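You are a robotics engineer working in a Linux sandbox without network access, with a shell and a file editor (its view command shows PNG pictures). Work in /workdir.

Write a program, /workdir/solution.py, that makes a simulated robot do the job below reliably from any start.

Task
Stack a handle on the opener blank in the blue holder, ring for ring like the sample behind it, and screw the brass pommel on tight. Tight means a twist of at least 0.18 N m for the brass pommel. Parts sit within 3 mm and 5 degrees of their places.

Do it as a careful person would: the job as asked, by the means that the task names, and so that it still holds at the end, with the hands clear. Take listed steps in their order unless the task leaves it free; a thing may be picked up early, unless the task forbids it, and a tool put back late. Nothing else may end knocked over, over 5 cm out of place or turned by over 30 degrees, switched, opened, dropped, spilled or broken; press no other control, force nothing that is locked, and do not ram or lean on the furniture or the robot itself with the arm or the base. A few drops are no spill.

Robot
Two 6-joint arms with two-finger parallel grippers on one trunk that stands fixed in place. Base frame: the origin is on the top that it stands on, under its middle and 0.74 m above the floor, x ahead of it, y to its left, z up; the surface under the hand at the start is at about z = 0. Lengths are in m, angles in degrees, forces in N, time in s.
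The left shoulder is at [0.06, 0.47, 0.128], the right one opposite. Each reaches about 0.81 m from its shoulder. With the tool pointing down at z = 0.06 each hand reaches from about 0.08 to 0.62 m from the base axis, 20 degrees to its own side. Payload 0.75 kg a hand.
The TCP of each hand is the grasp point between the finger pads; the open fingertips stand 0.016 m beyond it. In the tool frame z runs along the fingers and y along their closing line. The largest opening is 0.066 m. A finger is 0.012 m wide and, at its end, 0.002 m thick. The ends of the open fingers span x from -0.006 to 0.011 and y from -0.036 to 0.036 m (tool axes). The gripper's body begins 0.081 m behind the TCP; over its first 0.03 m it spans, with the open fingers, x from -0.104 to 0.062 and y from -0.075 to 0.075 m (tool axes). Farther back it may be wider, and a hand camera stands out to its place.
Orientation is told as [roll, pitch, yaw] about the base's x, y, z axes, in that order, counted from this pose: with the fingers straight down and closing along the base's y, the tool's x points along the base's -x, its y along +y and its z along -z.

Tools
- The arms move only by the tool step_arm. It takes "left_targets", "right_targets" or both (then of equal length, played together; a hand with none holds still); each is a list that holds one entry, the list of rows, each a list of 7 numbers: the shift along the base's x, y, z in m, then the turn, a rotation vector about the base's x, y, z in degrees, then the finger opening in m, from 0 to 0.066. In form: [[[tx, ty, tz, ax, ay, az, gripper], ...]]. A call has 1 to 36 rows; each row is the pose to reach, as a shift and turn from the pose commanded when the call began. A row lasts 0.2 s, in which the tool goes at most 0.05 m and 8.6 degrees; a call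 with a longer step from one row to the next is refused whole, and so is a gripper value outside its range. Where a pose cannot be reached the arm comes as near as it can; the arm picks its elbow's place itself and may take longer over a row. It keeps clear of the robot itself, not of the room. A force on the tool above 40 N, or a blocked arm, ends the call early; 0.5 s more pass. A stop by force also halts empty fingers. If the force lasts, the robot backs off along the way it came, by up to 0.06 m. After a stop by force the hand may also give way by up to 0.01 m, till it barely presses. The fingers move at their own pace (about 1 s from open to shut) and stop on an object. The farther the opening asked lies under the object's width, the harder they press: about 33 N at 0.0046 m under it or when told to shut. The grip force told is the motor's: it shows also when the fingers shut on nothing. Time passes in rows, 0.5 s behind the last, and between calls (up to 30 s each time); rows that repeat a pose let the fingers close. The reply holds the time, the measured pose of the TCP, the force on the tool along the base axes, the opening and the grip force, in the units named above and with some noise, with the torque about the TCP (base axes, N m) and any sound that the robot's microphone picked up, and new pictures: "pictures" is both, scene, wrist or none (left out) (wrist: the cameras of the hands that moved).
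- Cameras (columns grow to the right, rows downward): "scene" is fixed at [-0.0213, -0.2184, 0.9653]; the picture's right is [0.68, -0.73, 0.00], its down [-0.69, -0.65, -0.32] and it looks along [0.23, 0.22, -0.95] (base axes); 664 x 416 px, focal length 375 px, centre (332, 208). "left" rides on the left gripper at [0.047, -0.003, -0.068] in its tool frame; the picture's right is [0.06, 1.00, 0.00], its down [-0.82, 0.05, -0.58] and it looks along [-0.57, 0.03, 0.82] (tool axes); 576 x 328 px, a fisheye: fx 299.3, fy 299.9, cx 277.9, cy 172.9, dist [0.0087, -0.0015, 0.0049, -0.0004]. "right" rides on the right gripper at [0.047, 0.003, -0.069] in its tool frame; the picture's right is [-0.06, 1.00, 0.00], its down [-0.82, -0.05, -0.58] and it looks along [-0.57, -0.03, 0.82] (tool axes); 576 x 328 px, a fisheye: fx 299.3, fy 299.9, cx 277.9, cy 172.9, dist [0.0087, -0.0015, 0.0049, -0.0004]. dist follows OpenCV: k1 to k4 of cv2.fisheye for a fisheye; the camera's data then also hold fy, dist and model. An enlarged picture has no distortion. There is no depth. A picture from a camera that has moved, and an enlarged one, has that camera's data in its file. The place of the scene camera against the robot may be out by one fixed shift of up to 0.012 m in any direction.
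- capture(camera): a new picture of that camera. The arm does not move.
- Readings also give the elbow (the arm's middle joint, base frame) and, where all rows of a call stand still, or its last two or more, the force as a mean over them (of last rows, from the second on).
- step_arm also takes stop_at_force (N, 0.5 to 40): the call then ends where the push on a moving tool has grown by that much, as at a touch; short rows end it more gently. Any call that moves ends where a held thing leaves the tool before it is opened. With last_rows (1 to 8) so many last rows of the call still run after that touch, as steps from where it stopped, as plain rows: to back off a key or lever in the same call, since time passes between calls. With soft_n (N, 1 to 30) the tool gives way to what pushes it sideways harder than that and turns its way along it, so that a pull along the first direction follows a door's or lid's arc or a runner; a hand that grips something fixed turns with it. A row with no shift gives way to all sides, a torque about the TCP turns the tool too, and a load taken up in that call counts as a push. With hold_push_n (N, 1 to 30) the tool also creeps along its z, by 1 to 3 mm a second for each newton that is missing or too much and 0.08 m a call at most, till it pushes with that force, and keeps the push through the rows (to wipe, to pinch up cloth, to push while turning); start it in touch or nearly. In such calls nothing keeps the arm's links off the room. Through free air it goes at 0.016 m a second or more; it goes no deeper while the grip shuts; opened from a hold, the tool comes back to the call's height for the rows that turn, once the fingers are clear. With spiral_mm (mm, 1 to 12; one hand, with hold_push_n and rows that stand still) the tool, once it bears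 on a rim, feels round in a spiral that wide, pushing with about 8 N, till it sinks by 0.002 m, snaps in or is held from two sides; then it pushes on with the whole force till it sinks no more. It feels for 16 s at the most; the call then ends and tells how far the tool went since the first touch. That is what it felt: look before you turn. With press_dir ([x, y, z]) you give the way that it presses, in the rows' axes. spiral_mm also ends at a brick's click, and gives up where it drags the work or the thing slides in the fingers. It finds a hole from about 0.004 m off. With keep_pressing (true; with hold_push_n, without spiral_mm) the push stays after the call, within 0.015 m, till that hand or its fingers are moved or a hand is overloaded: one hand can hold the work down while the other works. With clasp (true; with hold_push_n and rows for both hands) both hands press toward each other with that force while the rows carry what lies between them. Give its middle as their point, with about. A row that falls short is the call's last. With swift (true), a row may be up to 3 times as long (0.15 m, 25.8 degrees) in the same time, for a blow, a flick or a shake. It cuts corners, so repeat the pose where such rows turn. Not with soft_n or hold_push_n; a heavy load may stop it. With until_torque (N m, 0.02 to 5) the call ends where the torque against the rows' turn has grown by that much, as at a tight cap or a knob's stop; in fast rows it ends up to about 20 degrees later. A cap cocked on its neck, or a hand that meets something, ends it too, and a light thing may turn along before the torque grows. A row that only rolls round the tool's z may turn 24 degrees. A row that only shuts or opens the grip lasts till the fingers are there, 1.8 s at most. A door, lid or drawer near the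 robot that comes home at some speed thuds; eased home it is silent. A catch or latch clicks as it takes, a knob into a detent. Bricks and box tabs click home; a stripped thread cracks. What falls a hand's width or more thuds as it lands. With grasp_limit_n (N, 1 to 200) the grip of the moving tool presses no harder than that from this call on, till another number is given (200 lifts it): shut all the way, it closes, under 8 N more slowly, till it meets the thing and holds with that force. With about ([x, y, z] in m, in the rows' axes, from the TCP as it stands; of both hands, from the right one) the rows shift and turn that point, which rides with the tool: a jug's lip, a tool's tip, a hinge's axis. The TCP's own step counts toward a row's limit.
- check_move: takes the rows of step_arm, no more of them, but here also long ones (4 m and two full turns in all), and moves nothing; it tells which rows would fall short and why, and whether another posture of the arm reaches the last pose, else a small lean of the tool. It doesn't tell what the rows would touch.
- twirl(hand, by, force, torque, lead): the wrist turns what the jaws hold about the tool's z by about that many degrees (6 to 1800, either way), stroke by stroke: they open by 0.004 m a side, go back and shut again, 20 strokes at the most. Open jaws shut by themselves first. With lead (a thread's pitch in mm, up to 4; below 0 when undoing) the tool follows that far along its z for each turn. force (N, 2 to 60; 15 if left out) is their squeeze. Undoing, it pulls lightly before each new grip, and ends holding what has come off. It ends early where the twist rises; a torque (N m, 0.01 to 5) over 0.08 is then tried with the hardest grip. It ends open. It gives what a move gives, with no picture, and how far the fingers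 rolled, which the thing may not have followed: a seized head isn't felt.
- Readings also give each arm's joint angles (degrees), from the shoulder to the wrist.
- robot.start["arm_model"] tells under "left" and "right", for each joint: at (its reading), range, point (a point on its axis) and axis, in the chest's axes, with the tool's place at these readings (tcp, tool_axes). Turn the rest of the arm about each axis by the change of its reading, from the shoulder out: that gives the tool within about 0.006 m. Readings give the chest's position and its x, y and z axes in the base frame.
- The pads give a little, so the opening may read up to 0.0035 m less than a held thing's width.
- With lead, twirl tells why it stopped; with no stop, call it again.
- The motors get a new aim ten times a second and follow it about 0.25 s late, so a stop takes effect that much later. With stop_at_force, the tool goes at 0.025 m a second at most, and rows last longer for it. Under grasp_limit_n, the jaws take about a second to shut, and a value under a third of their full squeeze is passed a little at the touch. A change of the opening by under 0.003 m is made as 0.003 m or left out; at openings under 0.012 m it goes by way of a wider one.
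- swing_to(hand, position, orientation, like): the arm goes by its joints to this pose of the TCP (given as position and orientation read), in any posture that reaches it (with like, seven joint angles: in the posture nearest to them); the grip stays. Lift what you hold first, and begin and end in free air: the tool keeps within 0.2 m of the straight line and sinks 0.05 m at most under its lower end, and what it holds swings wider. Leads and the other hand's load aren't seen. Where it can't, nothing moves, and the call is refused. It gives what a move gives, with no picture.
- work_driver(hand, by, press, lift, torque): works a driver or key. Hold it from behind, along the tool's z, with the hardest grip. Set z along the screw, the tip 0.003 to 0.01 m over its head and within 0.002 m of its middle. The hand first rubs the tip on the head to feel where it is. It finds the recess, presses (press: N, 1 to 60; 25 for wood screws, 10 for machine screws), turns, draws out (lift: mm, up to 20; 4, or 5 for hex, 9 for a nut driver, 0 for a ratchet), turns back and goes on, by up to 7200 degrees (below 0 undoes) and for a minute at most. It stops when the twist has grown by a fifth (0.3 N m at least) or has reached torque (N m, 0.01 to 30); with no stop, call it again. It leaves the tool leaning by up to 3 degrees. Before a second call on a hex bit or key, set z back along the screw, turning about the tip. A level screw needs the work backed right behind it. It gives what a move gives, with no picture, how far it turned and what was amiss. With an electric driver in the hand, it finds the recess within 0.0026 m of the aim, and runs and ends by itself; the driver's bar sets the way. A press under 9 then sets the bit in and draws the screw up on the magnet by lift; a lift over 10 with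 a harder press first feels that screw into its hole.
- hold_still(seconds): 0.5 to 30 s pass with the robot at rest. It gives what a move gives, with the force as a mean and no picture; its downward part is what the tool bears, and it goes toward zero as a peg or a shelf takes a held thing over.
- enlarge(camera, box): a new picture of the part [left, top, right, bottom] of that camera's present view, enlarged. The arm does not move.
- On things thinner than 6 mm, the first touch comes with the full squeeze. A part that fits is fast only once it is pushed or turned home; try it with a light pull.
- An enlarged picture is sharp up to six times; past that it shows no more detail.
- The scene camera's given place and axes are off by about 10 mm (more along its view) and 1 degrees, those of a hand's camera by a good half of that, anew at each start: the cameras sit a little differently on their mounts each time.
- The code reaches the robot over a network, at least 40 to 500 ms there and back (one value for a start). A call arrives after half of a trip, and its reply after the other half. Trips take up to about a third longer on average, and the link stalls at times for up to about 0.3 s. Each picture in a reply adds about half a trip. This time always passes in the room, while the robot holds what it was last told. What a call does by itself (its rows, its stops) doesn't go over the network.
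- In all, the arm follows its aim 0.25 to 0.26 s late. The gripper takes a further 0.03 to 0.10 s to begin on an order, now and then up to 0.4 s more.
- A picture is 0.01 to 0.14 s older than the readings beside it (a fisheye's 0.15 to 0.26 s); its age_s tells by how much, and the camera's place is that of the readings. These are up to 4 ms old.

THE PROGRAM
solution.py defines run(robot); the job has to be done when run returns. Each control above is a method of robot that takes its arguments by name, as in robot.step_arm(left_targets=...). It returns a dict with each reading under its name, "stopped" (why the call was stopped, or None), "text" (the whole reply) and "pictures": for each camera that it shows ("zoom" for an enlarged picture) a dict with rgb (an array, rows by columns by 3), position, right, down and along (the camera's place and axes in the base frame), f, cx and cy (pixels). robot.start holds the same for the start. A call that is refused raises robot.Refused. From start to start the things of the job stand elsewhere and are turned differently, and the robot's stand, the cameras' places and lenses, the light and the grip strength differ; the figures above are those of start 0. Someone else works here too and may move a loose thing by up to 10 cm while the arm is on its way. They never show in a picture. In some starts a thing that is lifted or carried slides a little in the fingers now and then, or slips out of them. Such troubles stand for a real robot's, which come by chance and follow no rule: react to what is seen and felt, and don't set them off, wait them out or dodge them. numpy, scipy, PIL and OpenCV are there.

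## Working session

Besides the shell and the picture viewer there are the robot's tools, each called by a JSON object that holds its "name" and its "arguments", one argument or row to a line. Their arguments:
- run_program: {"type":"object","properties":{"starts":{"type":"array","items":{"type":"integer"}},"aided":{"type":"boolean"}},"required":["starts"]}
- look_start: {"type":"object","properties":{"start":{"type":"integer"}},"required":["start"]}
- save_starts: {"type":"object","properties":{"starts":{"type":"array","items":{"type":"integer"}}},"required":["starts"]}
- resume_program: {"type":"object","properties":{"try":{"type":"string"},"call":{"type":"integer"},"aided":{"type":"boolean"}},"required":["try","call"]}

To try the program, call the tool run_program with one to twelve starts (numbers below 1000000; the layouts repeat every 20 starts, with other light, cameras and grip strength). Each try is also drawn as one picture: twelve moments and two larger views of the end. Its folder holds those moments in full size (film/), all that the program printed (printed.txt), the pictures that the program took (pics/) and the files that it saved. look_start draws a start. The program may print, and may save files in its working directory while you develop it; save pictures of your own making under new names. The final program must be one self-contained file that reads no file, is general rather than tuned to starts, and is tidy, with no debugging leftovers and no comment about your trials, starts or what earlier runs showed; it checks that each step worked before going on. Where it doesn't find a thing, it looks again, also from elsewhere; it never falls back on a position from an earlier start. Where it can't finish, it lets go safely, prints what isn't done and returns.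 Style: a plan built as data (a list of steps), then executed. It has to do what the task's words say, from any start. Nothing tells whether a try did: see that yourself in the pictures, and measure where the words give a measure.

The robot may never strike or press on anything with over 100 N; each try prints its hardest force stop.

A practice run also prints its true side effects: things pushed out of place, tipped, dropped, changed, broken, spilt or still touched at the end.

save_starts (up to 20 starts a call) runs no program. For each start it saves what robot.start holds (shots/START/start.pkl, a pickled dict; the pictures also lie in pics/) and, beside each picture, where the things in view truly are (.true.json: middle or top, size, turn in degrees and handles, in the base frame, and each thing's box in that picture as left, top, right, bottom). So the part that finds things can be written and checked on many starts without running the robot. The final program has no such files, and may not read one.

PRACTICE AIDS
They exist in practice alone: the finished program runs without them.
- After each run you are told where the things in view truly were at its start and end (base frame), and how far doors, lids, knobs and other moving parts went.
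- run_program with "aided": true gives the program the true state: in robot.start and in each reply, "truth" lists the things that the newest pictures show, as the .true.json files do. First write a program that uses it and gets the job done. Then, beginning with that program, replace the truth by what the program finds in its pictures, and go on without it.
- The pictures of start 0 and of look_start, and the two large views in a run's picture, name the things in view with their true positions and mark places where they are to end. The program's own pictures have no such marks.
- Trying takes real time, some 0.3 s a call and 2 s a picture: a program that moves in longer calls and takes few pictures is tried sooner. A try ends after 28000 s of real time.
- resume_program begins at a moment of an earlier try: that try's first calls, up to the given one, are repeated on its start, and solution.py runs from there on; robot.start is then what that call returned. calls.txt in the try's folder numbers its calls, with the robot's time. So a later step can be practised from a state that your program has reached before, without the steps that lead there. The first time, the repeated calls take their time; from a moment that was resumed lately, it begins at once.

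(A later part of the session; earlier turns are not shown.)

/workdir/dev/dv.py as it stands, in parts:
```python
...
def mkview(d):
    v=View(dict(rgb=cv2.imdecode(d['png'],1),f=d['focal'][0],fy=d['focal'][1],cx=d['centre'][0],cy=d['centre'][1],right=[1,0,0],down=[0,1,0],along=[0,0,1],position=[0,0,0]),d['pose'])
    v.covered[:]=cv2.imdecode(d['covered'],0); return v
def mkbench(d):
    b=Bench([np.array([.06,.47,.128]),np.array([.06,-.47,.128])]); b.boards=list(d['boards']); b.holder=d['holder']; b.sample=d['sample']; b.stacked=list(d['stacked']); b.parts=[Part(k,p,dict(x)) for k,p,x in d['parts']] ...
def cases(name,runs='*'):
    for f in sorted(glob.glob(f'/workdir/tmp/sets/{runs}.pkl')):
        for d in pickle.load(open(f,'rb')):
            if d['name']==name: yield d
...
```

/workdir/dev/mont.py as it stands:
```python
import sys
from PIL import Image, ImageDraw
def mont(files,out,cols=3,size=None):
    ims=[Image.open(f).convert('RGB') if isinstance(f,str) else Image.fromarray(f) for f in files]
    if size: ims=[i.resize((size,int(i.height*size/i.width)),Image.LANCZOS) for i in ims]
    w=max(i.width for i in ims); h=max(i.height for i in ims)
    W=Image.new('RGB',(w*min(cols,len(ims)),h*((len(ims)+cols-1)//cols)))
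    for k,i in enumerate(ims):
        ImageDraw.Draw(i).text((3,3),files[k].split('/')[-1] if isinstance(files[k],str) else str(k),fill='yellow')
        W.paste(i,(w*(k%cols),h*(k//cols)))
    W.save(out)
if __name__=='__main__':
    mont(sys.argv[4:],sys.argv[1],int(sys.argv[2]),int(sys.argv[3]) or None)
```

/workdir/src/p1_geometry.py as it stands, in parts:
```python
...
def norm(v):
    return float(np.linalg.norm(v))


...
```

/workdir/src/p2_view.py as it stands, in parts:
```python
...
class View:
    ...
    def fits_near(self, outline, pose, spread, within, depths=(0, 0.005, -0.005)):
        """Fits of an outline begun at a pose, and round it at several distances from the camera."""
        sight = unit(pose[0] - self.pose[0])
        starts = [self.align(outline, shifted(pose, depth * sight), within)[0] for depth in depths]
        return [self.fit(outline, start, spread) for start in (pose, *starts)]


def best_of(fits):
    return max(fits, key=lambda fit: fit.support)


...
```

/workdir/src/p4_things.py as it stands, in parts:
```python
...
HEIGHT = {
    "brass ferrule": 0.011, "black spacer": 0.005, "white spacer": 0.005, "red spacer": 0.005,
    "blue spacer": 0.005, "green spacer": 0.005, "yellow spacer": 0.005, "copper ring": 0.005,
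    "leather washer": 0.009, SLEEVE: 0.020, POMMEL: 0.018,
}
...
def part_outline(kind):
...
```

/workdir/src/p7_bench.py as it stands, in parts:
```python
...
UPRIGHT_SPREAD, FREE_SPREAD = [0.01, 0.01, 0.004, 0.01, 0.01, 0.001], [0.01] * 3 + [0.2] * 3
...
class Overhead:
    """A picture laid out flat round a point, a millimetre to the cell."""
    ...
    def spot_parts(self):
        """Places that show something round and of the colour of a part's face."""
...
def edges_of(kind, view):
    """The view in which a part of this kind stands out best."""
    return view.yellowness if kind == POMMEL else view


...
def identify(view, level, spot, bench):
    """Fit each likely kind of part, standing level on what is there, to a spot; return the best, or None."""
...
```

```bash
cd /workdir; cat src/p9*.py
```

```text
# ---------------------------------------------------------------- taking parts up

RING_TILTS = (20, 26, 32, 38, 45, 54, 63)
ANY_TILTS = (0, -20, -40, -55, *RING_TILTS, 130, -130)
RING_TURNS = (0, 15, -15, 30, -30, 50, -50, 90, -90)
POMMEL_TURNS = (145, 130, 115, 90, 60, 30, 0, -45, -90)
BACK_OFF = 0.035
# Leaning farther than this, the gripper's body would reach the table before the fingers.
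MOST_LEAN = np.radians(39)


@dataclass
class Grasp:
    cost: float
    arm: Arm
    part: Part
    pose: tuple
    opening: float
    tilts: tuple

    @property
    def hover(self):
        return shifted(self.pose, -BACK_OFF * self.pose[1][:, 2])


@lru_cache
def holds(kind, tilt):
    """Ways to have a part between the pads with the tool tilted against its axis: cost, and its middle."""
    half = HEIGHT[kind] / 2
    flank = np.linspace(-half, 0.001 if kind == POMMEL else half, 21)
    ways = []
    for across, deep in product((0.004, 0.007) if tilt else (0.0015,), np.arange(0.003, 0.0225, 0.001)):
        x, z = across - flank * np.sin(np.radians(tilt)), deep - flank * np.cos(np.radians(tilt))
        low, high, _ = finger_section(FINGERTIP - z)
        touch = ((z < FINGERTIP) & (x > low) & (x < high)).mean() * np.ptp(flank)
        overhang = (FINGERTIP - deep) * np.cos(np.radians(tilt)) - half
        if touch > 0.0028 and overhang < (0.006 if tilt else -0.002):
            cost = (2 * (1 - touch / np.ptp(flank)) + 60 * max(0, overhang - 0.002)
                    + 0.3 * (across > 0.005) + max(0, abs(tilt) - RING_TILTS[0]) / 12)
            ways.append((cost, np.array([across, 0, deep])))
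    return ways


def upright(load, yaw):
    """The tool's attitude, at this heading, that stands a held part upright."""
    axes = attitude(yaw, 0)
    return swing(axes @ load.axis, UP) @ axes


def underside(load):
    return load.pose[0] - load.axis * HEIGHT[load.kind] / 2


def is_square(load):
    """Whether a held part can be turned on the rod, if it has to be, by rolling the tool."""
    return load.kind != POMMEL or degrees_between(load.axis, -UP) < 4


def carrying(load, axes, point):
    """The tool's pose that has the middle of the held part's underside at this point."""
    return point - axes @ underside(load), axes


def resting(load, yaw):
    """The tool's pose that has the held part touch the table at the origin, as nearly upright as can be."""
    lean = turn_of(swing(attitude(yaw, 0) @ load.axis, UP))
    axes = turn(unit(lean) * min(norm(lean), MOST_LEAN)) @ attitude(yaw, 0)
    return Part(load.kind, (ORIGIN[0], axes @ load.pose[1])).half_height * UP - axes @ load.pose[0], axes


class Hands(Survey):
    """Takes parts up and sets them down."""

    def __init__(self, robot):
        super().__init__(robot)
        self.failed_grasps = []
        self.misses = 0

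    def failed_attitudes(self, part):
        return [grasp.pose[1] for grasp in self.failed_grasps if norm(grasp.part.pose[0] - part.pose[0]) < 0.02]

    def rod_end(self, arm):
        """Where the rod's end is by this arm's reckoning."""
        return self.bench.tip if arm.rod_drift is None else self.bench.tip + arm.rod_drift

    def rod_approach(self, arm, load, elbows=(50, 38, 24)):
        """The heading at which an arm best brings a load to the rod, and where it hovers to see both; or None."""
        obstacles, tip = self.bench.obstacles(), self.rod_end(arm)
        turns = POMMEL_TURNS if load.kind == POMMEL else RING_TURNS
        turns = turns[self.misses % 3:] + turns[:self.misses % 3]
        above, margin = (0.027, 0.028) if arm.rod_drift is None else (0.017, 0.023)
        for elbow, turned in product(np.radians(elbows), turns):
            yaw = arm.bearing(tip) + turned
            axes = upright(load, yaw)
            eye = axes @ (arm.mount[0] - underside(load))
            aside = max(0, margin - above * (norm(eye[:2]) - RADIUS) / max(eye[2], 0.01))
            hover = carrying(load, axes, tip + above * UP - aside * unit(eye * [1, 1, 0]))
            q = np.array([arm.linkage.inverse(pose) for pose in (hover, carrying(load, axes, tip + 0.004 * UP))])
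            if arm.can_take(q).all() and q[:, 2].min() > elbow and clearance(arm.body(q[0], 0.03), obstacles)[0] > 0.008:
                return yaw, hover
        return None

    def rod_tilts(self, kind):
        """For each arm, the tilts of the tool with which it can bring such a part to the rod, with reach to spare."""
        for elbow in (52, 42, 30, 24):
            tilts = {arm: [tilt for tilt in ((0,) if kind == POMMEL else RING_TILTS) if self.rod_approach(
                arm, Part(kind, (np.array([0.002, 0, 0.01]), attitude(0, tilt).T)), [elbow])] for arm in self.arms}
            if any(tilts.values()):
                return tilts
        raise Setback(f"neither hand can bring a {kind} to the rod")

    def best_grasp(self, arm, part, tilts):
        """The cheapest grasp of a part that the arm can take without touching anything else, or None."""
        centre = part.pose[0]
        first_yaw = arm.bearing(centre) if part.level else heading(part.axis)
        axes = [part.axis] if part.level or part.kind == POMMEL else [part.axis, -part.axis]
        options, failures = [], self.failed_attitudes(part)
        for axis, yaw, tilt in product(axes, first_yaw + np.arange(0, 360, 12), tilts):
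            frame = swing(UP, axis) @ attitude(yaw, tilt)
            awkward = abs((heading(-frame[:, 0]) - arm.bearing(centre) + 180) % 360 - 180) / 100
            awkward += 1.5 * sum(np.sum(frame * failed) > 2.8 for failed in failures)
            if frame[2, 2] < -0.5:
                options += [(cost + awkward + dearer, centre - frame @ middle, frame, opening)
                            for cost, middle in holds(part.kind, tilt) for dearer, opening in ((0, 0.042), (0.4, 0.034))]
        options.sort(key=lambda option: option[0])
        obstacles, best = self.bench.obstacles(without=part), None
        for first in range(0, len(options), 120):
            if best is not None and best.cost < options[first][0] + 0.1:
                break
            costs, positions, frames, openings = map(np.array, zip(*options[first:first + 120]))
            q, q_mid, q_hover = (arm.linkage.inverse((positions - back * frames[..., 2], frames))
                                 for back in (0, 0.012, BACK_OFF))
            for opening in np.unique(openings):
                rows = np.flatnonzero((openings == opening) & arm.can_take(q) & arm.can_take(q_hover))
                if len(rows):
                    room = np.min([clearance(arm.body(at[rows], gap), obstacles) - spare for at, gap, spare in (
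                        (q, opening, 0), (q, 2 * RADIUS, 0), (q_mid, opening, 0), (q_hover, opening, 0.004))], axis=0)
                    total = np.where(room > 0, costs[rows] + 500 * np.maximum(0, 0.0033 - room), np.inf)
                    k = rows[total.argmin()]
                    if total.min() < (np.inf if best is None else best.cost):
                        best = Grasp(total.min(), arm, part, (positions[k], frames[k]), opening, tilts)
        return best

    def choose(self, parts, tilts):
        """The best grasp of any of these parts, with the tilts that each arm may use; or None."""
        best = None
        for arm, part in sorted(product(filter(tilts.get, self.arms), parts), key=lambda pair: self.detour(*pair)):
            if best is None or self.detour(arm, part) + 0.5 < best[0]:
                grasp = self.best_grasp(arm, part, tilts[arm])
                if grasp is not None and (best is None or grasp.cost + self.detour(arm, part) < best[0]):
                    best = grasp.cost + self.detour(arm, part), grasp

    def detour(self, arm, part):
        """What speaks against this arm's taking this part, other than the grasp itself."""
        far = max(0, norm(part.pose[0] - arm.told.shoulder) - 0.4)
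        return 10 * far + 0.5 * arm.parked + 0.1 * max(0, part.doubt[part.kind]) + len(self.failed_attitudes(part))

    def next_grasp(self, kind, rod_tilts):
        """A grasp that suits the rod, or else any. A stray part comes first, as it may lie on another."""
        if kind in self.last_seen or not self.bench.parts_of(kind):
            self.search(kind, thorough=not self.bench.parts_of(kind))
        parts = self.bench.parts_of(kind)
        for among in ([part for part in parts if part.strayed and len(self.failed_attitudes(part)) < 3], parts):
            grasp = (self.choose([part for part in among if part.level or kind != POMMEL], rod_tilts)
                     or self.choose(among, dict.fromkeys(self.arms, ANY_TILTS)))
            if grasp is not None:
                self.vain_searches = 0
                return grasp
        self.bench.parts = [part for part in self.bench.parts if part.kind != kind]
        self.vain_searches += 1
        raise (Setback if self.vain_searches < 5 else Impasse)(f"no {kind} is found within reach")

    def recognise(self, arm, view, part):
        """A part as it lies in a close picture, or another of its kind close by; or None, with a note of what is there."""
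        kind, centre, others = part.kind, part.pose[0], []
        spots = Overhead(view, arm.level, np.r_[centre[:2], part.top], 0.05).spot_parts() if part.level else []
        for spot in sorted(spots, key=lambda spot: norm(spot - centre))[:3]:
            other = identify(view, arm.level, spot, self.bench)
            if other is not None and other.kind == kind:
                pose = confirm_level(view, other)
                return replace(other, pose=pose) if pose else find_any_way_up(view, arm.level, kind, other.pose[0], 0.016)
            if other is not None and norm(other.pose[0] - centre) < 0.02:
                others.append(other)
        found = find_stray(view, arm.level, kind, centre, centre)
        for other in others:
            same_place = found is not None and norm(other.pose[0] - found.pose[0]) < 0.012
            if same_place and other.doubt[other.kind] < found.doubt[kind] - 3:
                found = None
            if found is None or not same_place:
                self.bench.note(other)
        return found

    def inspect(self, arm, part):
        """Look at a part from close by; return it as it lies, and learn how far the arm is out there."""
        bench, kind = self.bench, part.kind
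        view = arm.look(part.pose[0], 105)
        bench.cover(view, place(invert(view.pose), part.pose[0])[2] - RADIUS)
        bench.parts.remove(part)
        found = self.recognise(arm, view, part)
        if found is None:
            self.last_seen[kind] = part.pose[0]
            raise Setback(f"the {kind} isn't where it was")
        if not found.level:
            lowest = found.half_height + arm.drift[2]
            found.pose = on_sight(view, found.pose[0], max(found.pose[0][2], lowest)), found.pose[1]
        drift = found.pose[0] - part.pose[0]
        if not (found.level and part.level and norm(drift) < 0.017):
            rise = found.pose[0][2] - bench.resting_height(kind, found.pose[0])
            drift = rise * UP if found.level and abs(rise) < 0.005 else arm.drift * UP
        found.pose, found.strayed, arm.drift = shifted(found.pose, -drift), part.strayed, drift
        bench.parts = [other for other in bench.parts if other.kind != kind or norm(other.pose[0] - found.pose[0]) > 0.015]
        bench.parts.append(found)
        return found

    def hover(self, grasp):
        """Bring the hand over a part, and return the grasp that suits it as it is seen to lie from there."""
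        arm, part = grasp.arm, grasp.part
        for _ in range(4):
            self.travel(arm, arm.linkage.inverse(grasp.hover), grasp.opening)
            part = self.inspect(arm, part)
            grasp = self.best_grasp(arm, part, grasp.tilts)
            if grasp is None:
                raise Setback(f"the {part.kind} can't be reached as it lies")
            grasp.pose = shifted(grasp.pose, arm.drift)
            change = difference(grasp.hover, arm.tool)
            if norm(change[:3]) < 0.016 and norm(change[3:]) < np.radians(15):
                return grasp
        raise Setback(f"the {part.kind} doesn't keep its place")

    def pick(self, planned):
        """Take a part up, after a close look at it."""
        self.failed_grasps.append(planned)
        self.failed_grasps[-1] = grasp = self.hover(planned)
        arm, part = grasp.arm, grasp.part
        seen = shifted(part.pose, arm.drift)
        middle, near = place(invert(grasp.pose), seen[0]), shifted(grasp.pose, 0.002 * UP)
        arm.opening, self.last_seen[part.kind] = grasp.opening, part.pose[0]
        self.bench.parts.remove(part)
        try:
            arm.slide(shifted(grasp.pose, -0.018 * grasp.pose[1][:, 2]), near, step=0.009)
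            if not arm.settle(near, middle, 0.0015, 0.0012):
                raise Setback(f"the fingers didn't get down to the {part.kind}")
            arm.steer(grasp.pose, middle)
            arm.jaws(0)
            if not 0.021 < arm.gap < 0.028:
                raise Setback(f"the fingers didn't close on the {part.kind}")
        except Setback:
            arm.jaws(grasp.opening)
            arm.slide(grasp.hover)
            raise
        position, axes = compose(invert(arm.tool), seen)
        axis = axes[:, 2] * (1 if part.kind == POMMEL else -np.sign(axes[2, 2]))
        arm.load = Part(part.kind, (position * [1, 0, 1], swing(UP, unit(axis * [1, 0, 1]))), part.doubt)
        arm.slide(shifted(arm.tool, 0.03 * UP), step=0.01)
        del self.last_seen[part.kind], self.failed_grasps[-1]

    def free_place(self, arm, takers):
        """The tool's pose that rests the held part on a free piece of table within these arms' reach."""
        obstacles, load = self.bench.obstacles(), arm.load
        points = self.bench.holder[0] + lattice(np.arange(-0.26, 0.27, 0.02), np.arange(-0.3, 0.31, 0.02), [0])
        room = clearance((points[:, None] + 0.002 * UP, np.zeros(1)), obstacles[1:])
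        stretch = np.max([outside(np.linalg.norm(points - one.told.shoulder, axis=1), 0.3, 0.42) for one in (arm, *takers)], axis=0)
        away = np.linalg.norm((points - arm.tool[0])[:, :2], axis=1)
        for point, turned in product(points[np.argsort(stretch + 0.05 * away - 3 * room.clip(max=0.06))[:30]], (0, 40, -40)):
            pose = shifted(resting(load, arm.bearing(point) + turned), point)
            q = np.array([arm.linkage.inverse(shifted(pose, height * UP)) for height in (0.005, 0.03)])
            if arm.can_take(q).all() and clearance(arm.body(q, 0.042), obstacles[1:]).min() > 0.012:
                return pose
        raise Setback(f"there is no free place for the {load.kind}")

    def set_down(self, arm, takers=()):
        """Put the held part on the table, as nearly upright as the hand can."""
        pose, load = self.free_place(arm, takers), arm.load
        overhang = max(0, -place(pose, finger_points(arm.gap, 1))[:, 2].min())
        touch = shifted(pose, (overhang + arm.drift[2]) * UP)
        self.travel(arm, arm.linkage.inverse(shifted(touch, 0.03 * UP)))
        with suppress(Halt):
            arm.slide(shifted(touch, 0.006 * UP), step=0.008)
            arm.slide(shifted(touch, -0.002 * UP), step=0.003)
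        x, y, _ = place(arm.tool, load.pose[0])
        axes = pose[1] @ load.pose[1]
        lies = standing(x, y, z=HEIGHT[load.kind] / 2) if axes[2, 2] > 0.7 else (np.array([x, y, RADIUS]), axes)
        self.bench.parts.append(Part(load.kind, lies, load.doubt, strayed=True))
        arm.load = None
        arm.jaws(0.042)
        arm.slide(shifted(arm.tool, -BACK_OFF * arm.tool[1][:, 2]))

    def fetch(self, kind):
        """Return an arm that holds such a part in a way that it can be put on the rod."""
        for arm in self.arms:
            if arm.load is not None:
                if arm.load.kind == kind and self.fit_for_rod(arm):
                    return arm
                self.set_down(arm)
        tilts = self.rod_tilts(kind)
        taker = next(filter(tilts.get, self.nearest_arms(self.bench.tip)))
        for _ in range(3):
            grasp = self.next_grasp(kind, tilts)
            self.pick(grasp)
            if grasp.tilts is not ANY_TILTS:
                return grasp.arm
            self.set_down(grasp.arm, [taker])
        raise Setback(f"the {kind} can't be taken for the rod")

    def fit_for_rod(self, arm):
        return is_square(arm.load) and self.misses % 4 != 3 and self.rod_approach(arm, arm.load) is not None
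```

```bash
cd /workdir; cat src/pa*.py
```

```text
# ---------------------------------------------------------------- building the handle

# Twists in N m; the doubt covers the friction and the noise in the wrist's reading.
SEATING_TWIST, TIGHT, TWIST_DOUBT, AMPLE_TWIST = 0.1, 0.18, 0.06, 0.28
PITCH, MOST_TURNS = 0.001, 6
FIRM_GAP, AJAR = 0.0235, 0.04
POMMEL_IN_HAND = np.array([0.0018, 0, 0.0098])


class Job(Hands):
    """The steps of the job."""

    def __init__(self, robot):
        super().__init__(robot)
        self.pattern = ()
        self.screwer = self.pommel = self.plumb = None
        self.seated = False

    def read_sample(self):
        """Place the sample from afar, then read its rings from different sides until two readings agree."""
        bench, readings = self.bench, []
        for distance, turned in ((0.36, 0), *((0.26, turned) for turned in (0, 25, -25, 45, -45))):
            arm, view = self.face(bench.sample[0], lambda arm: heading(bench.sample[1][:, 0]) + turned, distance)
            pose = view and self.sight(arm, view, SAMPLE, bench.sample)
            if pose is not None:
                bench.sample = pose
                kinds = read_handle(view, pose, bench.stock)
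                if kinds and kinds in readings:
                    self.pattern = kinds
                    return
                readings.append(kinds)
        raise Setback("the sample can't be read")

    def measure_load(self, arm, view):
        """Find how the part now lies in the fingers."""
        outline, expected = part_outline(arm.load.kind), compose(arm.tool, arm.load.pose)
        edges, best = edges_of(arm.load.kind, view), None
        for pitch, depth in product((0, 0.2, -0.2, 0.45, -0.45), (0, 0.004, -0.004)):
            start = nudged(expected, np.r_[depth * unit(expected[0] - view.pose[0]), pitch * arm.tool[1][:, 1]])
            fit = edges.fit(outline, edges.align(outline, start, 0.008)[0], [0.003] * 3 + [0.1] * 3)
            if best is None or fit.support > best.support + 0.02:
                best = fit
            if best.support > 0.7:
                break
        if best.support < 0.45:
            raise Setback(f"the {arm.load.kind} doesn't show in the fingers")
        if arm.load.kind == POMMEL:
            square = best.pose[0], arm.tool[1] @ TOOL_DOWN
            fit = best_of(edges.fits_near(outline, square, [0.003] * 3 + [0.001] * 3, 0.003, (0.002, -0.002)))
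            if fit.support > best.support - 0.07 or degrees_between(best.pose[1][:, 2], square[1][:, 2]) < 7:
                best = fit
        arm.load = replace(arm.load, pose=compose(invert(arm.tool), best.pose))
        view.cover(place(best.pose, outline(place(invert(best.pose), view.pose[0]))[0]), 2)

    def measure_tip(self, arm, view):
        """Find the rod's end; the blank has some play in its holder."""
        outline, expected = tip_outline(ROD_TOP - self.bench.stack_top), (self.rod_end(arm), np.eye(3))

        def merit(fit):
            return fit.support * min(1, fit.seen + 0.55)

        fits = view.fits_near(outline, expected, UPRIGHT_SPREAD, 0.012, (0, 0.005, -0.005, 0.01, -0.01))
        likeliest = max(fits, key=merit).pose
        for rise in np.arange(-0.012, 0.021, 0.004):
            fits += view.fits_near(outline, shifted(likeliest, rise * UP), UPRIGHT_SPREAD, 0.002, [0])
        fit = max(fits, key=merit)
        arm.rod_drift = fit.pose[0] - self.bench.tip
        if fit.support < 0.72 or fit.seen < 0.9 or norm(arm.rod_drift) > 0.022:
            arm.rod_drift = None
            raise Setback("the rod's end doesn't show")

    def line_up(self, arm):
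        """Bring the held part just over the rod's end; return the tool's attitude there."""
        for look in range(3):
            approach = self.rod_approach(arm, arm.load)
            if approach is None:
                raise Setback(f"the {arm.load.kind} can't be brought to the rod as it is held")
            yaw, hover = approach
            change = difference(hover, arm.tool)
            if look and norm(change[:3]) < 0.016 and norm(change[3:]) < np.radians(10):
                break
            self.travel(arm, arm.linkage.inverse(hover), hold=2)
            view = arm.look((self.rod_end(arm) + place(arm.tool, arm.load.pose[0])) / 2, 100)
            self.measure_load(arm, view)
            self.measure_tip(arm, view)
        if not is_square(arm.load):
            raise Setback("the pommel has turned in the fingers")
        axes = upright(arm.load, yaw)
        near = carrying(arm.load, axes, self.rod_end(arm) + 0.0045 * UP)
        arm.slide(shifted(near, 0.005 * UP), near, step=0.007)
        if not arm.settle(near, underside(arm.load), 0.0007, 0.002):
            raise Setback(f"the {arm.load.kind} doesn't come to rest over the rod")
        return axes

    def enter(self, arm, depth):
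        """Put the held part's hole over the rod's end, this deep."""
        self.misses += 1
        axes, load, tip = self.line_up(arm), arm.load, self.rod_end(arm)
        entered = carrying(load, axes, tip - depth * UP)
        try:
            arm.slide(entered, step=0.004)
            if arm.miss(entered, underside(load))[2] > depth - 0.004:
                arm.steer(entered, underside(load))
            self.measure_load(arm, arm.look(place(arm.tool, load.pose[0]), 90))
            if (tip - place(arm.tool, underside(arm.load)))[2] < 0.0025 or degrees_between(load.axis, arm.load.axis) > 9:
                raise Setback(f"the {load.kind} caught on the rod's end")
        except Setback:
            arm.slide(shifted(arm.tool, 0.025 * UP), step=0.008)
            raise
        self.misses = 0

    def lower(self, arm):
        """Guide the ring down the rod as far as the fingers may go, let it go and return a picture of the stack."""
        bench, load, axes = self.bench, arm.load, arm.tool[1]
        points = bench.holder[0] + np.arange(bench.stack_top + 0.002, ROD_TOP - 0.006, 0.001)[:, None] * UP
        q = arm.linkage.inverse((points - axes @ underside(load), np.tile(axes, (len(points), 1, 1))))
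        barred = ~arm.can_take(q) | (clearance(arm.body(q, 0.022), bench.obstacles()) < 0.002)
        arm.load = None
        if not barred[-1:].all():
            with suppress(Halt):
                lowest = points[np.flatnonzero(barred).max(initial=-1) + 1]
                arm.slide(carrying(load, axes, lowest + arm.rod_drift), step=0.011)
        arm.jaws(AJAR)
        view = arm.look(bench.holder[0] + arm.rod_drift + (bench.stack_top + HEIGHT[load.kind]) * UP, 90)
        arm.slide(shifted(arm.tool, 0.035 * unit(axes[:, 0] * [1, 1, 0]) + 0.012 * UP), step=0.02)
        return view

    def view_handle(self, turned):
        """A picture of the handle from the side, with its pose taken from the holder, and its light; or None twice."""
        holder = self.bench.holder
        arm, view = self.face(holder[0], lambda arm: arm.bearing(holder[0]) + turned)
        pose = view and self.sight(arm, view, HOLDER, holder)
        if pose is None:
            return None, None
        view.pose = shifted(view.pose, holder[0] - pose[0])
        return view, arm.level

    def has_landed(self, kind):
        """Whether a ring that left the fingers at the rod lies on the stack."""
        bench = self.bench
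        if kind not in self.last_seen or norm((self.last_seen[kind] - bench.tip)[:2]) > 0.04:
            return False
        views = (self.view_handle(turned) for turned in (0, 40, -40))
        return any(tops_stack(view, level, kind, bench) for view, level in views if view)

    def stack(self, kind):
        """Put a ring on the rod and see that it lies on the stack."""
        bench = self.bench
        if not self.has_landed(kind):
            arm = self.fetch(kind)
            self.enter(arm, 0.006)
            self.last_seen[kind] = bench.tip
            view = self.lower(arm)
            if not tops_stack(view, arm.level, kind, bench, arm.rod_drift):
                raise Setback(f"the {kind} doesn't show on the stack")
        del self.last_seen[kind]
        bench.stacked.append(kind)

    def roll_range(self, arm):
        """The last joint's angles between which the hand can turn on the spot."""
        angles = np.radians(np.arange(-165, 166, 15))
        q = np.c_[np.tile(arm.q[:5], (len(angles), 1)), angles]
        obstacles = self.bench.obstacles()
        room = clearance(arm.body(q, AJAR), obstacles[obstacles[:, -1] > 0.21])
        barred = angles[room < min(0.02, np.median(room))]
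        return barred[barred < arm.q[5]].max(initial=-np.pi) + 0.3, barred[barred > arm.q[5]].min(initial=np.pi) - 0.3

    def find_pommel(self, arm):
        """Find the pommel on the rod between the open fingers; tell whether it is there."""
        outline, expected = part_outline(POMMEL), (self.pommel, np.eye(3))
        for attempt in range(2):
            if attempt:
                arm.slide(shifted(arm.tool, 0.008 * UP), step=0.004)
            view = arm.look(self.pommel, 90)
            fits = view.yellowness.fits_near(outline, expected, [0.005, 0.005, 0.002] + [0.001] * 3, 0.008,
                                             (0, 0.002, -0.002, 0.005, -0.005))
            fit = max(fits, key=lambda fit: fit.support - 30 * abs(fit.pose[0][2] - self.pommel[2]))
            if fit.support > 0.5 and has_face_of(view, arm.level, POMMEL, fit.pose):
                self.pommel = fit.pose[0]
                return True
        return False

    def grip_pommel(self, arm):
        """Centre the open hand on the pommel and grip."""
        axes = attitude(heading(-arm.tool[1][:, 0]), 0)
        arm.opening = AJAR
        if not arm.settle((self.pommel - axes @ POMMEL_IN_HAND, axes), POMMEL_IN_HAND, 0.0011, 0.0011):
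            raise Setback("the hand doesn't come to rest round the pommel")
        arm.jaws(0)
        if not FIRM_GAP < arm.gap < 0.028:
            self.wind_back(arm)
            raise Setback("the fingers didn't close on the pommel")

    def wind_back(self, arm):
        """Let the pommel go and turn the hand back, after a miss to other flutes; tell whether the pommel is there."""
        arm.jaws(AJAR)
        arm.roll(self.roll_range(arm)[0] + np.radians(10) * (self.misses % 3) - arm.q[5], 23)
        return self.find_pommel(arm)

    def stroke(self, arm):
        """Turn the gripped pommel as far as the wrist goes or till it seats; return by how many turns."""
        start = arm.q[5]
        try:
            arm.roll(np.clip(self.roll_range(arm)[1] - start, 0, np.radians(320)), 9, until_torque=SEATING_TWIST)
            self.seated = arm.gap < FIRM_GAP
        except Halt:
            self.seated = True
        turns = (arm.q[5] - start) / (2 * np.pi)
        self.pommel = self.pommel - PITCH * turns * UP
        return turns

    def start_pommel(self):
        """Set the pommel on the rod, start it on its thread and see that it stays there."""
        arm = self.screwer = self.fetch(POMMEL)
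        self.enter(arm, 0.007)
        self.pommel, self.last_seen[POMMEL] = place(arm.tool, arm.load.pose[0]), self.bench.tip
        arm.load = None
        self.stroke(arm)
        if not self.wind_back(arm):
            self.withdraw(arm)
            raise Setback("the pommel didn't stay on the rod")
        self.plumb = self.pommel

    def run_down(self):
        """Turn the pommel, stroke by stroke, till it seats."""
        arm, turns = self.screwer, 0
        while not self.seated:
            if turns > MOST_TURNS:
                raise Setback("the pommel doesn't seat")
            self.grip_pommel(arm)
            turns += max(0.15, self.stroke(arm))
            self.wind_back(arm)

    def tighten(self):
        """Turn the seated pommel on in small steps, till the twist is ample or the fingers begin to slip."""
        self.run_down()
        arm, felt = self.screwer, [0.0]
        self.grip_pommel(arm)
        with suppress(Halt):
            while len(felt) < 15 and max(felt) - 0.05 < felt[-1] < AMPLE_TWIST and arm.gap > FIRM_GAP:
                before = arm.twist
                arm.roll(np.radians(3), 4)
                felt.append((before + arm.twist) / 2)
        print("DBG twists", np.round(felt, 2).tolist())
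        if max(felt) < TIGHT + TWIST_DOUBT:
            self.seated, self.misses = max(felt) > SEATING_TWIST, self.misses + 1
            self.wind_back(arm)
            raise Setback(f"the twist rose to only {max(felt):.2f} N m")

    def straighten(self):
        """See that the twist hasn't left the blank wedged aslant in its holder, or stand it up."""
        arm = self.screwer
        if not self.wind_back(arm):
            raise Setback("the pommel doesn't show on the rod")
        lean = (self.pommel - self.plumb) * [1, 1, 0]
        print("DBG lean", (1000 * (self.pommel - self.plumb)).round(1), (1000 * (self.plumb - self.rod_end(arm))).round(1))
        if norm(lean) > 0.002:
            self.grip_pommel(arm)
            self.pommel = self.pommel - lean - 0.001 * UP
            arm.slide((self.pommel - arm.tool[1] @ POMMEL_IN_HAND, arm.tool[1]), step=0.002)
            raise Setback(f"the handle leant by {1000 * norm(lean):.0f} mm")
        self.withdraw(arm)

    def compare(self):
        """See from the side that the handle reads like the sample."""
        views = (self.view_handle(turned)[0] for turned in (0, 40, -40))
        if not any(read_handle(view, self.bench.holder, [*self.bench.stock, POMMEL]) == self.pattern for view in views if view):
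            raise Setback("the handle doesn't look like the sample")

    def withdraw(self, arm):
        """Open a hand and lift it off whatever it was round."""
        arm.jaws(max(AJAR, arm.opening))
        arm.slide(shifted(arm.tool, 0.025 * UP))

    def clear_hands(self):
        """Set down what the hands may still hold, and park them."""
        for arm in sorted(self.arms, key=lambda arm: arm.parked):
            if arm.load is not None:
                self.set_down(arm)
            elif arm is self.screwer and norm(arm.tool[0] - self.rod_end(arm)) < 0.03:
                self.withdraw(arm)
            self.park(arm)

    def recover(self):
        """Take stock after a setback."""
        for arm in self.arms:
            if arm.load is not None and arm.gap < 0.02:
                self.last_seen[arm.load.kind] = arm.tool[0]
                arm.load = None


# ---------------------------------------------------------------- the plan

@dataclass(frozen=True)
class Step:
    aim: str
    action: object
    arguments: tuple = ()
    attempts: int = 3


def looking_plan(job):
    return [
        Step("check the hand cameras", job.seat_cameras),
        Step("find the boards, the holder and the sample", job.find_fixtures),
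        Step("look over the left board", job.survey_with, ("left",)),
        Step("look over the right board", job.survey_with, ("right",)),
        Step("read the sample", job.read_sample),
    ]


def building_plan(job):
    rings = job.pattern[:-1]
    return [
        *(Step(f"stack ring {number} ({kind})", job.stack, (kind,), 20) for number, kind in enumerate(rings, 1)),
        Step("start the pommel on the rod", job.start_pommel, attempts=20),
        Step("screw the pommel down", job.run_down, attempts=5),
        Step("tighten the pommel", job.tighten, attempts=5),
        Step("leave the handle upright", job.straighten, attempts=4),
        Step("compare the handle with the sample", job.compare, attempts=2),
    ]


def attempt(job, step):
    """Try a step as often as it takes and may; tell whether it is done."""
    for _ in range(step.attempts):
        try:
            step.action(*step.arguments)
            return True
        except (Setback, job.robot.Refused, ValueError, cv2.error) as setback:
            print(f"{step.aim}: {setback}")
            job.recover()
            if isinstance(setback, Impasse):
                break
    return False


def execute(job, plan):
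    """Do the steps in their order; return the aims of those left undone."""
    return [step.aim for step in dropwhile(lambda step: attempt(job, step), plan)]


def run(robot):
    job = Job(robot)
    undone = execute(job, looking_plan(job))
    if undone:
        undone += ["stack the rings", "screw the pommel on"]
    else:
        undone = execute(job, building_plan(job))
    undone += execute(job, [Step("clear the hands", job.clear_hands)])
    print("Not done: " + "; ".join(undone) if undone else "The handle is stacked and its pommel is tight.")
```

```bash
cd /workdir; cp -r src tmp/src_v7; cat dev/ed.py dev/ri.py dev/rs.py dev/pt.py dev/d12.py; ls tmp/sets | wc -l; ls tmp/sets | sed 's/_[0-9]*\.pkl//' | sort | uniq -c | head -60
```

```text
def sub(f,a,b,n=1):
    f='/workdir/src/'+f if '/' not in f else f
    import glob
    f=glob.glob(f+'*')[0]
    s=open(f).read(); assert s.count(a)>=1,(f,a); assert n is None or s.count(a)==n,(f,a,s.count(a)); open(f,'w').write(s.replace(a,b))
def between(f,a,b,new):
    import glob
    f=glob.glob('/workdir/src/'+f+'*')[0]
    s=open(f).read(); i=s.index(a); j=s.index(b,i+1) if b else len(s); open(f,'w').write(s[:i]+new+s[j:])
"""regression of inspect"""
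from dv import *
class A: pass
sel=sys.argv[1] if sys.argv[1:] else '*'
ims=[];n=0;t0=time.time()
for d in cases('inspect',sel):
    v=mkview(d['view']); b=mkbench(d['bench']); H=Hands.__new__(Hands); H.bench=b; H.last_seen={}; H.failed_grasps=[]
    part=min(b.parts,key=lambda p:norm(p.pose[0]-d['pose'][0]))
    a=A(); a.level=d['level']; a.drift=d['drift']; a.look=lambda *x:v
    try: r=H.inspect(a,part); out=shifted(r.pose,a.drift)
    except Setback: out=None
    o=d['out']; n+=1
    if (out is None)!=(o is None) or out is not None and (norm(out[0]-o[0])>.0012 or degrees_between(out[1][:,2],o[1][:,2])>3) or d['kind']==POMMEL:
        f=lambda x:None if x is None else '%s t%.0f'%(mm(x[0]),degrees_between(x[1][:,2],UP))
        print(len(ims),d['run'],d['i'],d['kind'],'old',f(o),'new',f(out))
        ims.append(show(v,part_outline(d['kind']),out or o or d['pose'],250,40))
print(n,time.time()-t0)
mont(ims,'/workdir/tmp/m.png',6)
"""regression of tops_stack"""
from dv import *
n=0
for d in cases('tops'):
    v=mkview(d['view']); b=Bench([]); b.holder=d['holder']; b.stacked=d['stacked']; n+=1
    r=tops_stack(v,d['level'],d['kind'],b,d['top']-b.holder[0]-b.stack_top*UP)
    if bool(r)!=bool(d['out']): print(d['run'],d['i'],d['kind'],d['stacked'][-1:],d['side'],'old',d['out'],'new',r)
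print(n)
"""pt.py inspect|tops|note|load|tip|pommel [glob]: perception under further camera variation"""
from dv import *
import collections
class A: pass
rng=np.random.default_rng(3)
def perturb(v,level):
    w=copy(v); w._grain={}; w.covered=v.covered.copy(); w.__dict__.pop('yellowness',None)
    g=np.exp(rng.normal(0,.025,3)+rng.normal(0,.08)); s=rng.uniform(.9,1.1); gam=rng.uniform(.94,1.06)
    def T(im):
        im=im/255*g; m=im.mean(-1,keepdims=True); return np.float32(255*np.clip(m+(im-m)*s,0,1)**gam)
    w.image=cv2.GaussianBlur(T(v.image),(0,0),rng.uniform(.3,1.5))
    tb=(np.exp(level)-4)*np.array([.82,1,.79]); w.what='g %s s %.2f gam %.2f'%(g.round(2),s,gam)
    return w,float(np.log(T(tb).max()+4))
what=sys.argv[1]; sel=sys.argv[2] if sys.argv[2:] else '0[23][0689]*'; n=0; bad=collections.Counter(); ims=[]
for d in cases(what,sel):
    v0=mkview(d['view']); v,level=perturb(v0,d['level']); n+=1; tag=(d['run'][9:],d['i'],d.get('kind'),v.what)
    if what=='inspect':
        if d['out'] is None: continue
        b=mkbench(d['bench']); H=Hands.__new__(Hands); H.bench=b; H.last_seen={}; H.failed_grasps=[]
        part=min(b.parts,key=lambda p:norm(p.pose[0]-d['pose'][0]))
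        a=A(); a.level=level; a.drift=d['drift']; a.look=lambda *x:v
        try: r=H.inspect(a,part); out=shifted(r.pose,a.drift)
        except Setback: out=None
        o=d['out']
        if out is None or norm(out[0]-o[0])>.002 or degrees_between(out[1][:,2],o[1][:,2])>6:
            f=lambda x:None if x is None else '%s t%.0f'%(mm(x[0]),degrees_between(x[1][:,2],UP))
            print(len(ims),*tag,'old',f(o),'new',f(out)); bad[d['kind']]+=1; ims.append(show(v,part_outline(d['kind']),out or o,250,40))
    if what=='tops':
        b=Bench([]); b.holder=d['holder']; b.stacked=d['stacked']; dr=d['top']-b.holder[0]-b.stack_top*UP
        r,r0=(tops_stack(x,l,d['kind'],b,dr) for x,l in((v,level),(v0,d['level'])))
        if bool(r)!=bool(r0): print(*tag,d['stacked'][-1:],d['side'],'old',r0,'new',r); bad[d['kind']]+=1
    if what=='note':
        R=[]
        for x,l in((v0,d['level']),(v,level)):
            b=mkbench(d['bench']); b.parts=[]; H=Hands.__new__(Hands); H.bench=b; a=A(); a.level=l; H.note_parts(a,x,d['point']); R.append(b.parts)
        ch=[]
        for p in R[0]:
            q=[q for q in R[1] if norm(q.pose[0]-p.pose[0])<.01]
            if not q or q[0].kind!=p.kind: ch.append((p.kind,q and q[0].kind))
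        ch+=[(None,q.kind) for q in R[1] if not any(norm(q.pose[0]-p.pose[0])<.01 for p in R[0])]
        if ch: print(*tag,len(R[0]),ch); bad.update(map(str,ch))
print(what,n,bad)
if ims: mont(ims[:36],'/workdir/tmp/m.png',6)
from dv import *
import collections
S=collections.defaultdict(list)
for d in cases('inspect'):
    if d['run']=='030_start33' and d['i']>170: continue
    v=mkview(d['view']); kind=d['kind']; pose=d['out']
    if pose is None:
        f=best_of(edges_of(kind,v).fits_near(part_outline(kind),d['pose'],UPRIGHT_SPREAD,.008))
        if f.support<.8: continue
        pose=f.pose
    if pose[1][2,2]<.99: continue
    S[kind].append((*face_tone(v,d['level'],pose,HEIGHT[kind]*(.35 if kind==POMMEL else .5)),colour_doubt(v,d['level'],kind,pose)))
for d in cases('tops'):
    if not d['out'] or d['side'] or d['run']=='029_start29': continue
    v=mkview(d['view']); kind=d['kind']; f=best_of(v.fits_near(part_outline(kind), (d['top']+HEIGHT[kind]/2*UP, np.eye(3)), UPRIGHT_SPREAD, 0.008))
    S[kind+' top'].append((*face_tone(v,d['level'],f.pose,HEIGHT[kind]/2),misfit(face_tone(v,d['level'],f.pose,HEIGHT[kind]/2),FACES[kind])))
for k in sorted(S):
    x=np.array(S[k]); print(k,len(x),FACES.get(k),'\n   ',[tuple(np.round(r,2).tolist()) for r in x[np.argsort(-x[:,3])[:4]]])
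23
      1 018_start1.pkl
      1 018_start3.pkl
      1 026_start20.pkl
      1 026_start24.pkl
      1 026_start27.pkl
      1 026_start34.pkl
      1 027_start2.pkl
      1 027_start5.pkl
      1 028_start22.pkl
      1 028_start25.pkl
      1 028_start26.pkl
      1 028_start28.pkl
      1 029_start29.pkl
      1 029_start31.pkl
      1 029_start32.pkl
      1 030_start33.pkl
      1 030_start35.pkl
      1 030_start50.pkl
      1 030_start51.pkl
      1 031_start36.pkl
      1 031_start53.pkl
      1 031_start55.pkl
      1 031_start70.pkl
```

```bash
cd /workdir/dev; cat dv.py; cat > d13.py <<'EOF'
"""margins of identify in close looks, true kind against the best rival"""
from dv import *
import collections
S=collections.defaultdict(list)
for d in cases('inspect'):
    if d['run'][:3] in('018','029') or d['run']=='030_start33' and d['i']>170: continue
    v=mkview(d['view']); kind=d['kind']; pose=d['out']; b=mkbench(d['bench'])
    if pose is None:
        f=best_of(edges_of(kind,v).fits_near(part_outline(kind),d['pose'],UPRIGHT_SPREAD,.008))
        if f.support<.8: continue
        pose=f.pose
    if pose[1][2,2]<.99: continue
    sp=Overhead(v,d['level'],np.r_[pose[0][:2],pose[0][2]+HEIGHT[kind]/2],.05).spot_parts()
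    sp=[s for s in sp if norm((s-pose[0])[:2])<.01]
    p=identify(v,d['level'],sp[0],b) if sp else None
    if p is None: print('none',d['run'],d['i'],kind,len(sp)); continue
    riv=min((k for k in HEIGHT if k!=kind),key=p.doubt.get)
    S[kind].append((round(p.doubt[riv]-p.doubt[kind],1),round(p.doubt[kind],1),riv[:6],d['run'][-2:],d['i']))
for k in sorted(S):
    print(k,len(S[k]),'least margins',[tuple(map(str,x)) for x in sorted(S[k])[:3]],'worst doubts',[float(x) for x in sorted(x[1] for x in S[k])[-3:]])
EOF
export OMP_NUM_THREADS=1; time python3 d13.py
```

```text
import sys,pickle,glob,json,time
sys.path.insert(0,'/workdir/dev')
from mont import mont
for f in sorted(glob.glob('/workdir/src/p*.py')): exec(compile(open(f).read(),f,'exec'))
np.set_printoptions(precision=4,suppress=True,linewidth=220)
def load(run):
    log=pickle.load(open(sorted(glob.glob(f'/workdir/runs/{run}*/log.pkl'),key=len)[0],'rb'))
    for n,k,r in log:
        for p in (r.get('pictures') or {}).values():
            if 'png' in p: p['rgb']=cv2.imdecode(p.pop('png'),1)
    return log
class End(BaseException): pass
class Replay:
    class Refused(Exception): pass
    def __init__(s,log): s.log=log; s.start=log[0][2]; s.i=0
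    def __getattr__(s,n):
        def f(**k):
            s.i+=1
            if s.i>=len(s.log) or s.log[s.i][0]!=n: raise End(f'{s.i} {n}')
            if 'refused' in s.log[s.i][2]: raise s.Refused(s.log[s.i][2]['refused'])
            return s.log[s.i][2]
        return f
def pics(log): return [(i,c,p) for i,(n,k,r) in enumerate(log) for c,p in (r.get('pictures') or {}).items()]
def start(s): return pickle.load(open(f'/workdir/shots/{s}/start.pkl','rb'))
def truth(s):
    T={}
    for f in glob.glob(f'/workdir/shots/{s}/pics/*.true.json'):
        d=json.load(open(f)); d=d if isinstance(d,list) else d.get('things',d)
        for t in d: T[(t['name'],tuple(t['centre']))]=t
    return list(T.values())
def draw(v,uv,col=(255,0,255),scale=1,im=None):
    im=cv2.resize(v.image.astype(np.uint8),None,fx=scale,fy=scale,interpolation=cv2.INTER_CUBIC) if im is None else im
    for x in uv:
        if np.abs(x).max()<5000: cv2.circle(im,tuple(int(k) for k in np.round((x+.5)*scale-.5)),1 if scale>1 else 0,col,-1)
    return im
def crop(im,uv,pad=20,size=500):
    c=(uv.min(0)+uv.max(0))/2; h=(uv.max(0)-uv.min(0)).max()/2+pad; k=size/2/h
    M=np.array([[k,0,size/2-k*c[0]],[0,k,size/2-k*c[1]]]); return cv2.warpAffine(im,M,(size,size),flags=cv2.INTER_CUBIC),uv*k+M[:,2]
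def show(v,outline,pose,size=500,pad=20,col=(255,0,255)):
    uv=v.trace(outline,pose)[1]; ins=uv[((uv>0)&(uv<v.size)).all(1)]
    im,_=crop(v.image.astype(np.uint8),ins,pad,size); c=(ins.min(0)+ins.max(0))/2; k=size/2/((ins.max(0)-ins.min(0)).max()/2+pad)
    for x in (uv-c)*k+size/2:
        if np.abs(x).max()<5000: cv2.circle(im,tuple(int(round(t)) for t in x),1,col,-1)
    return im
def fitdims(D,model,x,sig,reaches=(6,6,4,4,3,3,2,2,2)):
    """D: list of [view,pose,spread,arg]; model(x,eye,arg)->outline ; joint refinement"""
    x=np.array(x,float); x0=x.copy(); P0=[d[1] for d in D]; n=len(x)
    for reach in reaches:
        rows=[];rhs=[];W=[]
        for k,(v,pose,sp,arg) in enumerate(D):
            ol=lambda e,x=x:model(x,e,arg); off,uv,nr=v.trace(ol,pose); d,w=v.edges(uv,nr,reach)
            J=np.zeros((len(d),n+6*len(D))); g=((v.project(pose[0]+off+1e-5*np.eye(3)[:,None])-uv)*nr).sum(2).T/1e-5
            J[:,n+6*k:n+6*k+6]=np.c_[g,np.cross(off,g)]
            for i in range(n):
                for e in (1e-7,-1e-7):
                    o2=v.trace(lambda ey:model(x+np.eye(n)[i]*e,ey,arg),pose)[0]
                    if len(o2)==len(off): J[:,i]=((o2-off)*g).sum(1)/e; break
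            rows.append(J);rhs.append(d);W.append(w)
        J=np.vstack(rows);d=np.concatenate(rhs);w=np.concatenate(W)
        S=np.diag(1/np.concatenate([np.ones(n)*sig]+[dd[2] for dd in D])**2); e0=np.concatenate([x0-x]+[difference(p,dd[1]) for p,dd in zip(P0,D)]); t=np.zeros(J.shape[1])
        for _ in range(5):
            r=d-J@t; ww=w/(1+(3*r/reach)**2)**2; H=J.T@(J*ww[:,None])+S; t=np.linalg.solve(H,J.T@(ww*d)+S@e0)
        x=x+t[:n]
        for k,dd in enumerate(D): dd[1]=nudged(dd[1],t[n+6*k:n+6*k+6])
    print('dims',x*1000,'\n  sd',np.sqrt(np.diag(np.linalg.inv(H)))[:n]*1000,'med',np.median(np.abs(r[w>0])))
    return x
def mkview(d):
    v=View(dict(rgb=cv2.imdecode(d['png'],1),f=d['focal'][0],fy=d['focal'][1],cx=d['centre'][0],cy=d['centre'][1],right=[1,0,0],down=[0,1,0],along=[0,0,1],position=[0,0,0]),d['pose'])
    v.covered[:]=cv2.imdecode(d['covered'],0); return v
def mkbench(d):
    b=Bench([np.array([.06,.47,.128]),np.array([.06,-.47,.128])]); b.boards=list(d['boards']); b.holder=d['holder']; b.sample=d['sample']; b.stacked=list(d['stacked']); b.parts=[Part(k,p,dict(x)) for k,p,x in d['parts']]; return b
def cases(name,runs='*'):
    for f in sorted(glob.glob(f'/workdir/tmp/sets/{runs}.pkl')):
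        for d in pickle.load(open(f,'rb')):
            if d['name']==name: yield d
def mm(v): return np.round(np.array(v)*1000,1)
none 026_start20 197 leather washer 1
none 026_start27 284 brass pommel 1
none 026_start34 57 red spacer 1
none 026_start34 108 leather washer 1
none 028_start25 224 leather washer 1
none 028_start28 47 black spacer 1
none 030_start51 152 copper ring 1
none 031_start36 162 maple sleeve 1
none 031_start36 168 maple sleeve 1
none 031_start36 185 copper ring 1
black spacer 50 least margins [('15.5', '8.9', 'brass ', '53', '44'), ('21.8', '6.6', 'brass ', '55', '44'), ('23.3', '10.2', 'brass ', '22', '46')] worst doubts [9.5, 10.2, 12.5]
blue spacer 24 least margins [('29.5', '10.5', 'brass ', '70', '270'), ('32.0', '8.0', 'brass ', '70', '272'), ('32.1', '7.9', 'brass ', '50', '250')] worst doubts [7.9, 8.0, 10.5]
brass ferrule 26 least margins [('3.1', '4.3', 'brass ', '36', '27'), ('3.3', '4.9', 'brass ', '20', '25'), ('3.4', '3.8', 'brass ', '34', '24')] worst doubts [4.5, 4.9, 4.9]
brass pommel 22 least margins [('7.8', '1.9', 'yellow', '24', '273'), ('8.5', '2.2', 'yellow', '22', '280'), ('9.0', '2.5', 'yellow', '28', '296')] worst doubts [4.4, 5.2, 6.0]
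copper ring 48 least margins [('-1.2', '5.0', 'brass ', '28', '143'), ('2.7', '8.1', 'maple ', '53', '135'), ('3.3', '0.7', 'leathe', '50', '142')] worst doubts [5.4, 7.1, 8.1]
leather washer 99 least margins [('6.3', '12.8', 'black ', '70', '194'), ('8.7', '5.4', 'maple ', '22', '208'), ('11.2', '6.4', 'maple ', '22', '191')] worst doubts [10.3, 11.6, 12.8]
maple sleeve 30 least margins [('-29.7', '40.0', 'brass ', '36', '158'), ('1.4', '6.3', 'brass ', '34', '164'), ('6.3', '-1.2', 'brass ', '25', '167')] worst doubts [4.4, 6.3, 40.0]
red spacer 26 least margins [('26.6', '4.3', 'leathe', '55', '61'), ('27.3', '12.7', 'brass ', '20', '58'), ('27.3', '12.7', 'brass ', '25', '61')] worst doubts [12.4, 12.7, 12.7]
white spacer 52 least margins [('11.2', '6.9', 'copper', '36', '84'), ('13.0', '0.1', 'maple ', '22', '84'), ('14.1', '-1.7', 'maple ', '20', '77')] worst doubts [1.3, 1.3, 6.9]
real	0m42.942s
user	0m42.326s
sys	0m0.492s
```

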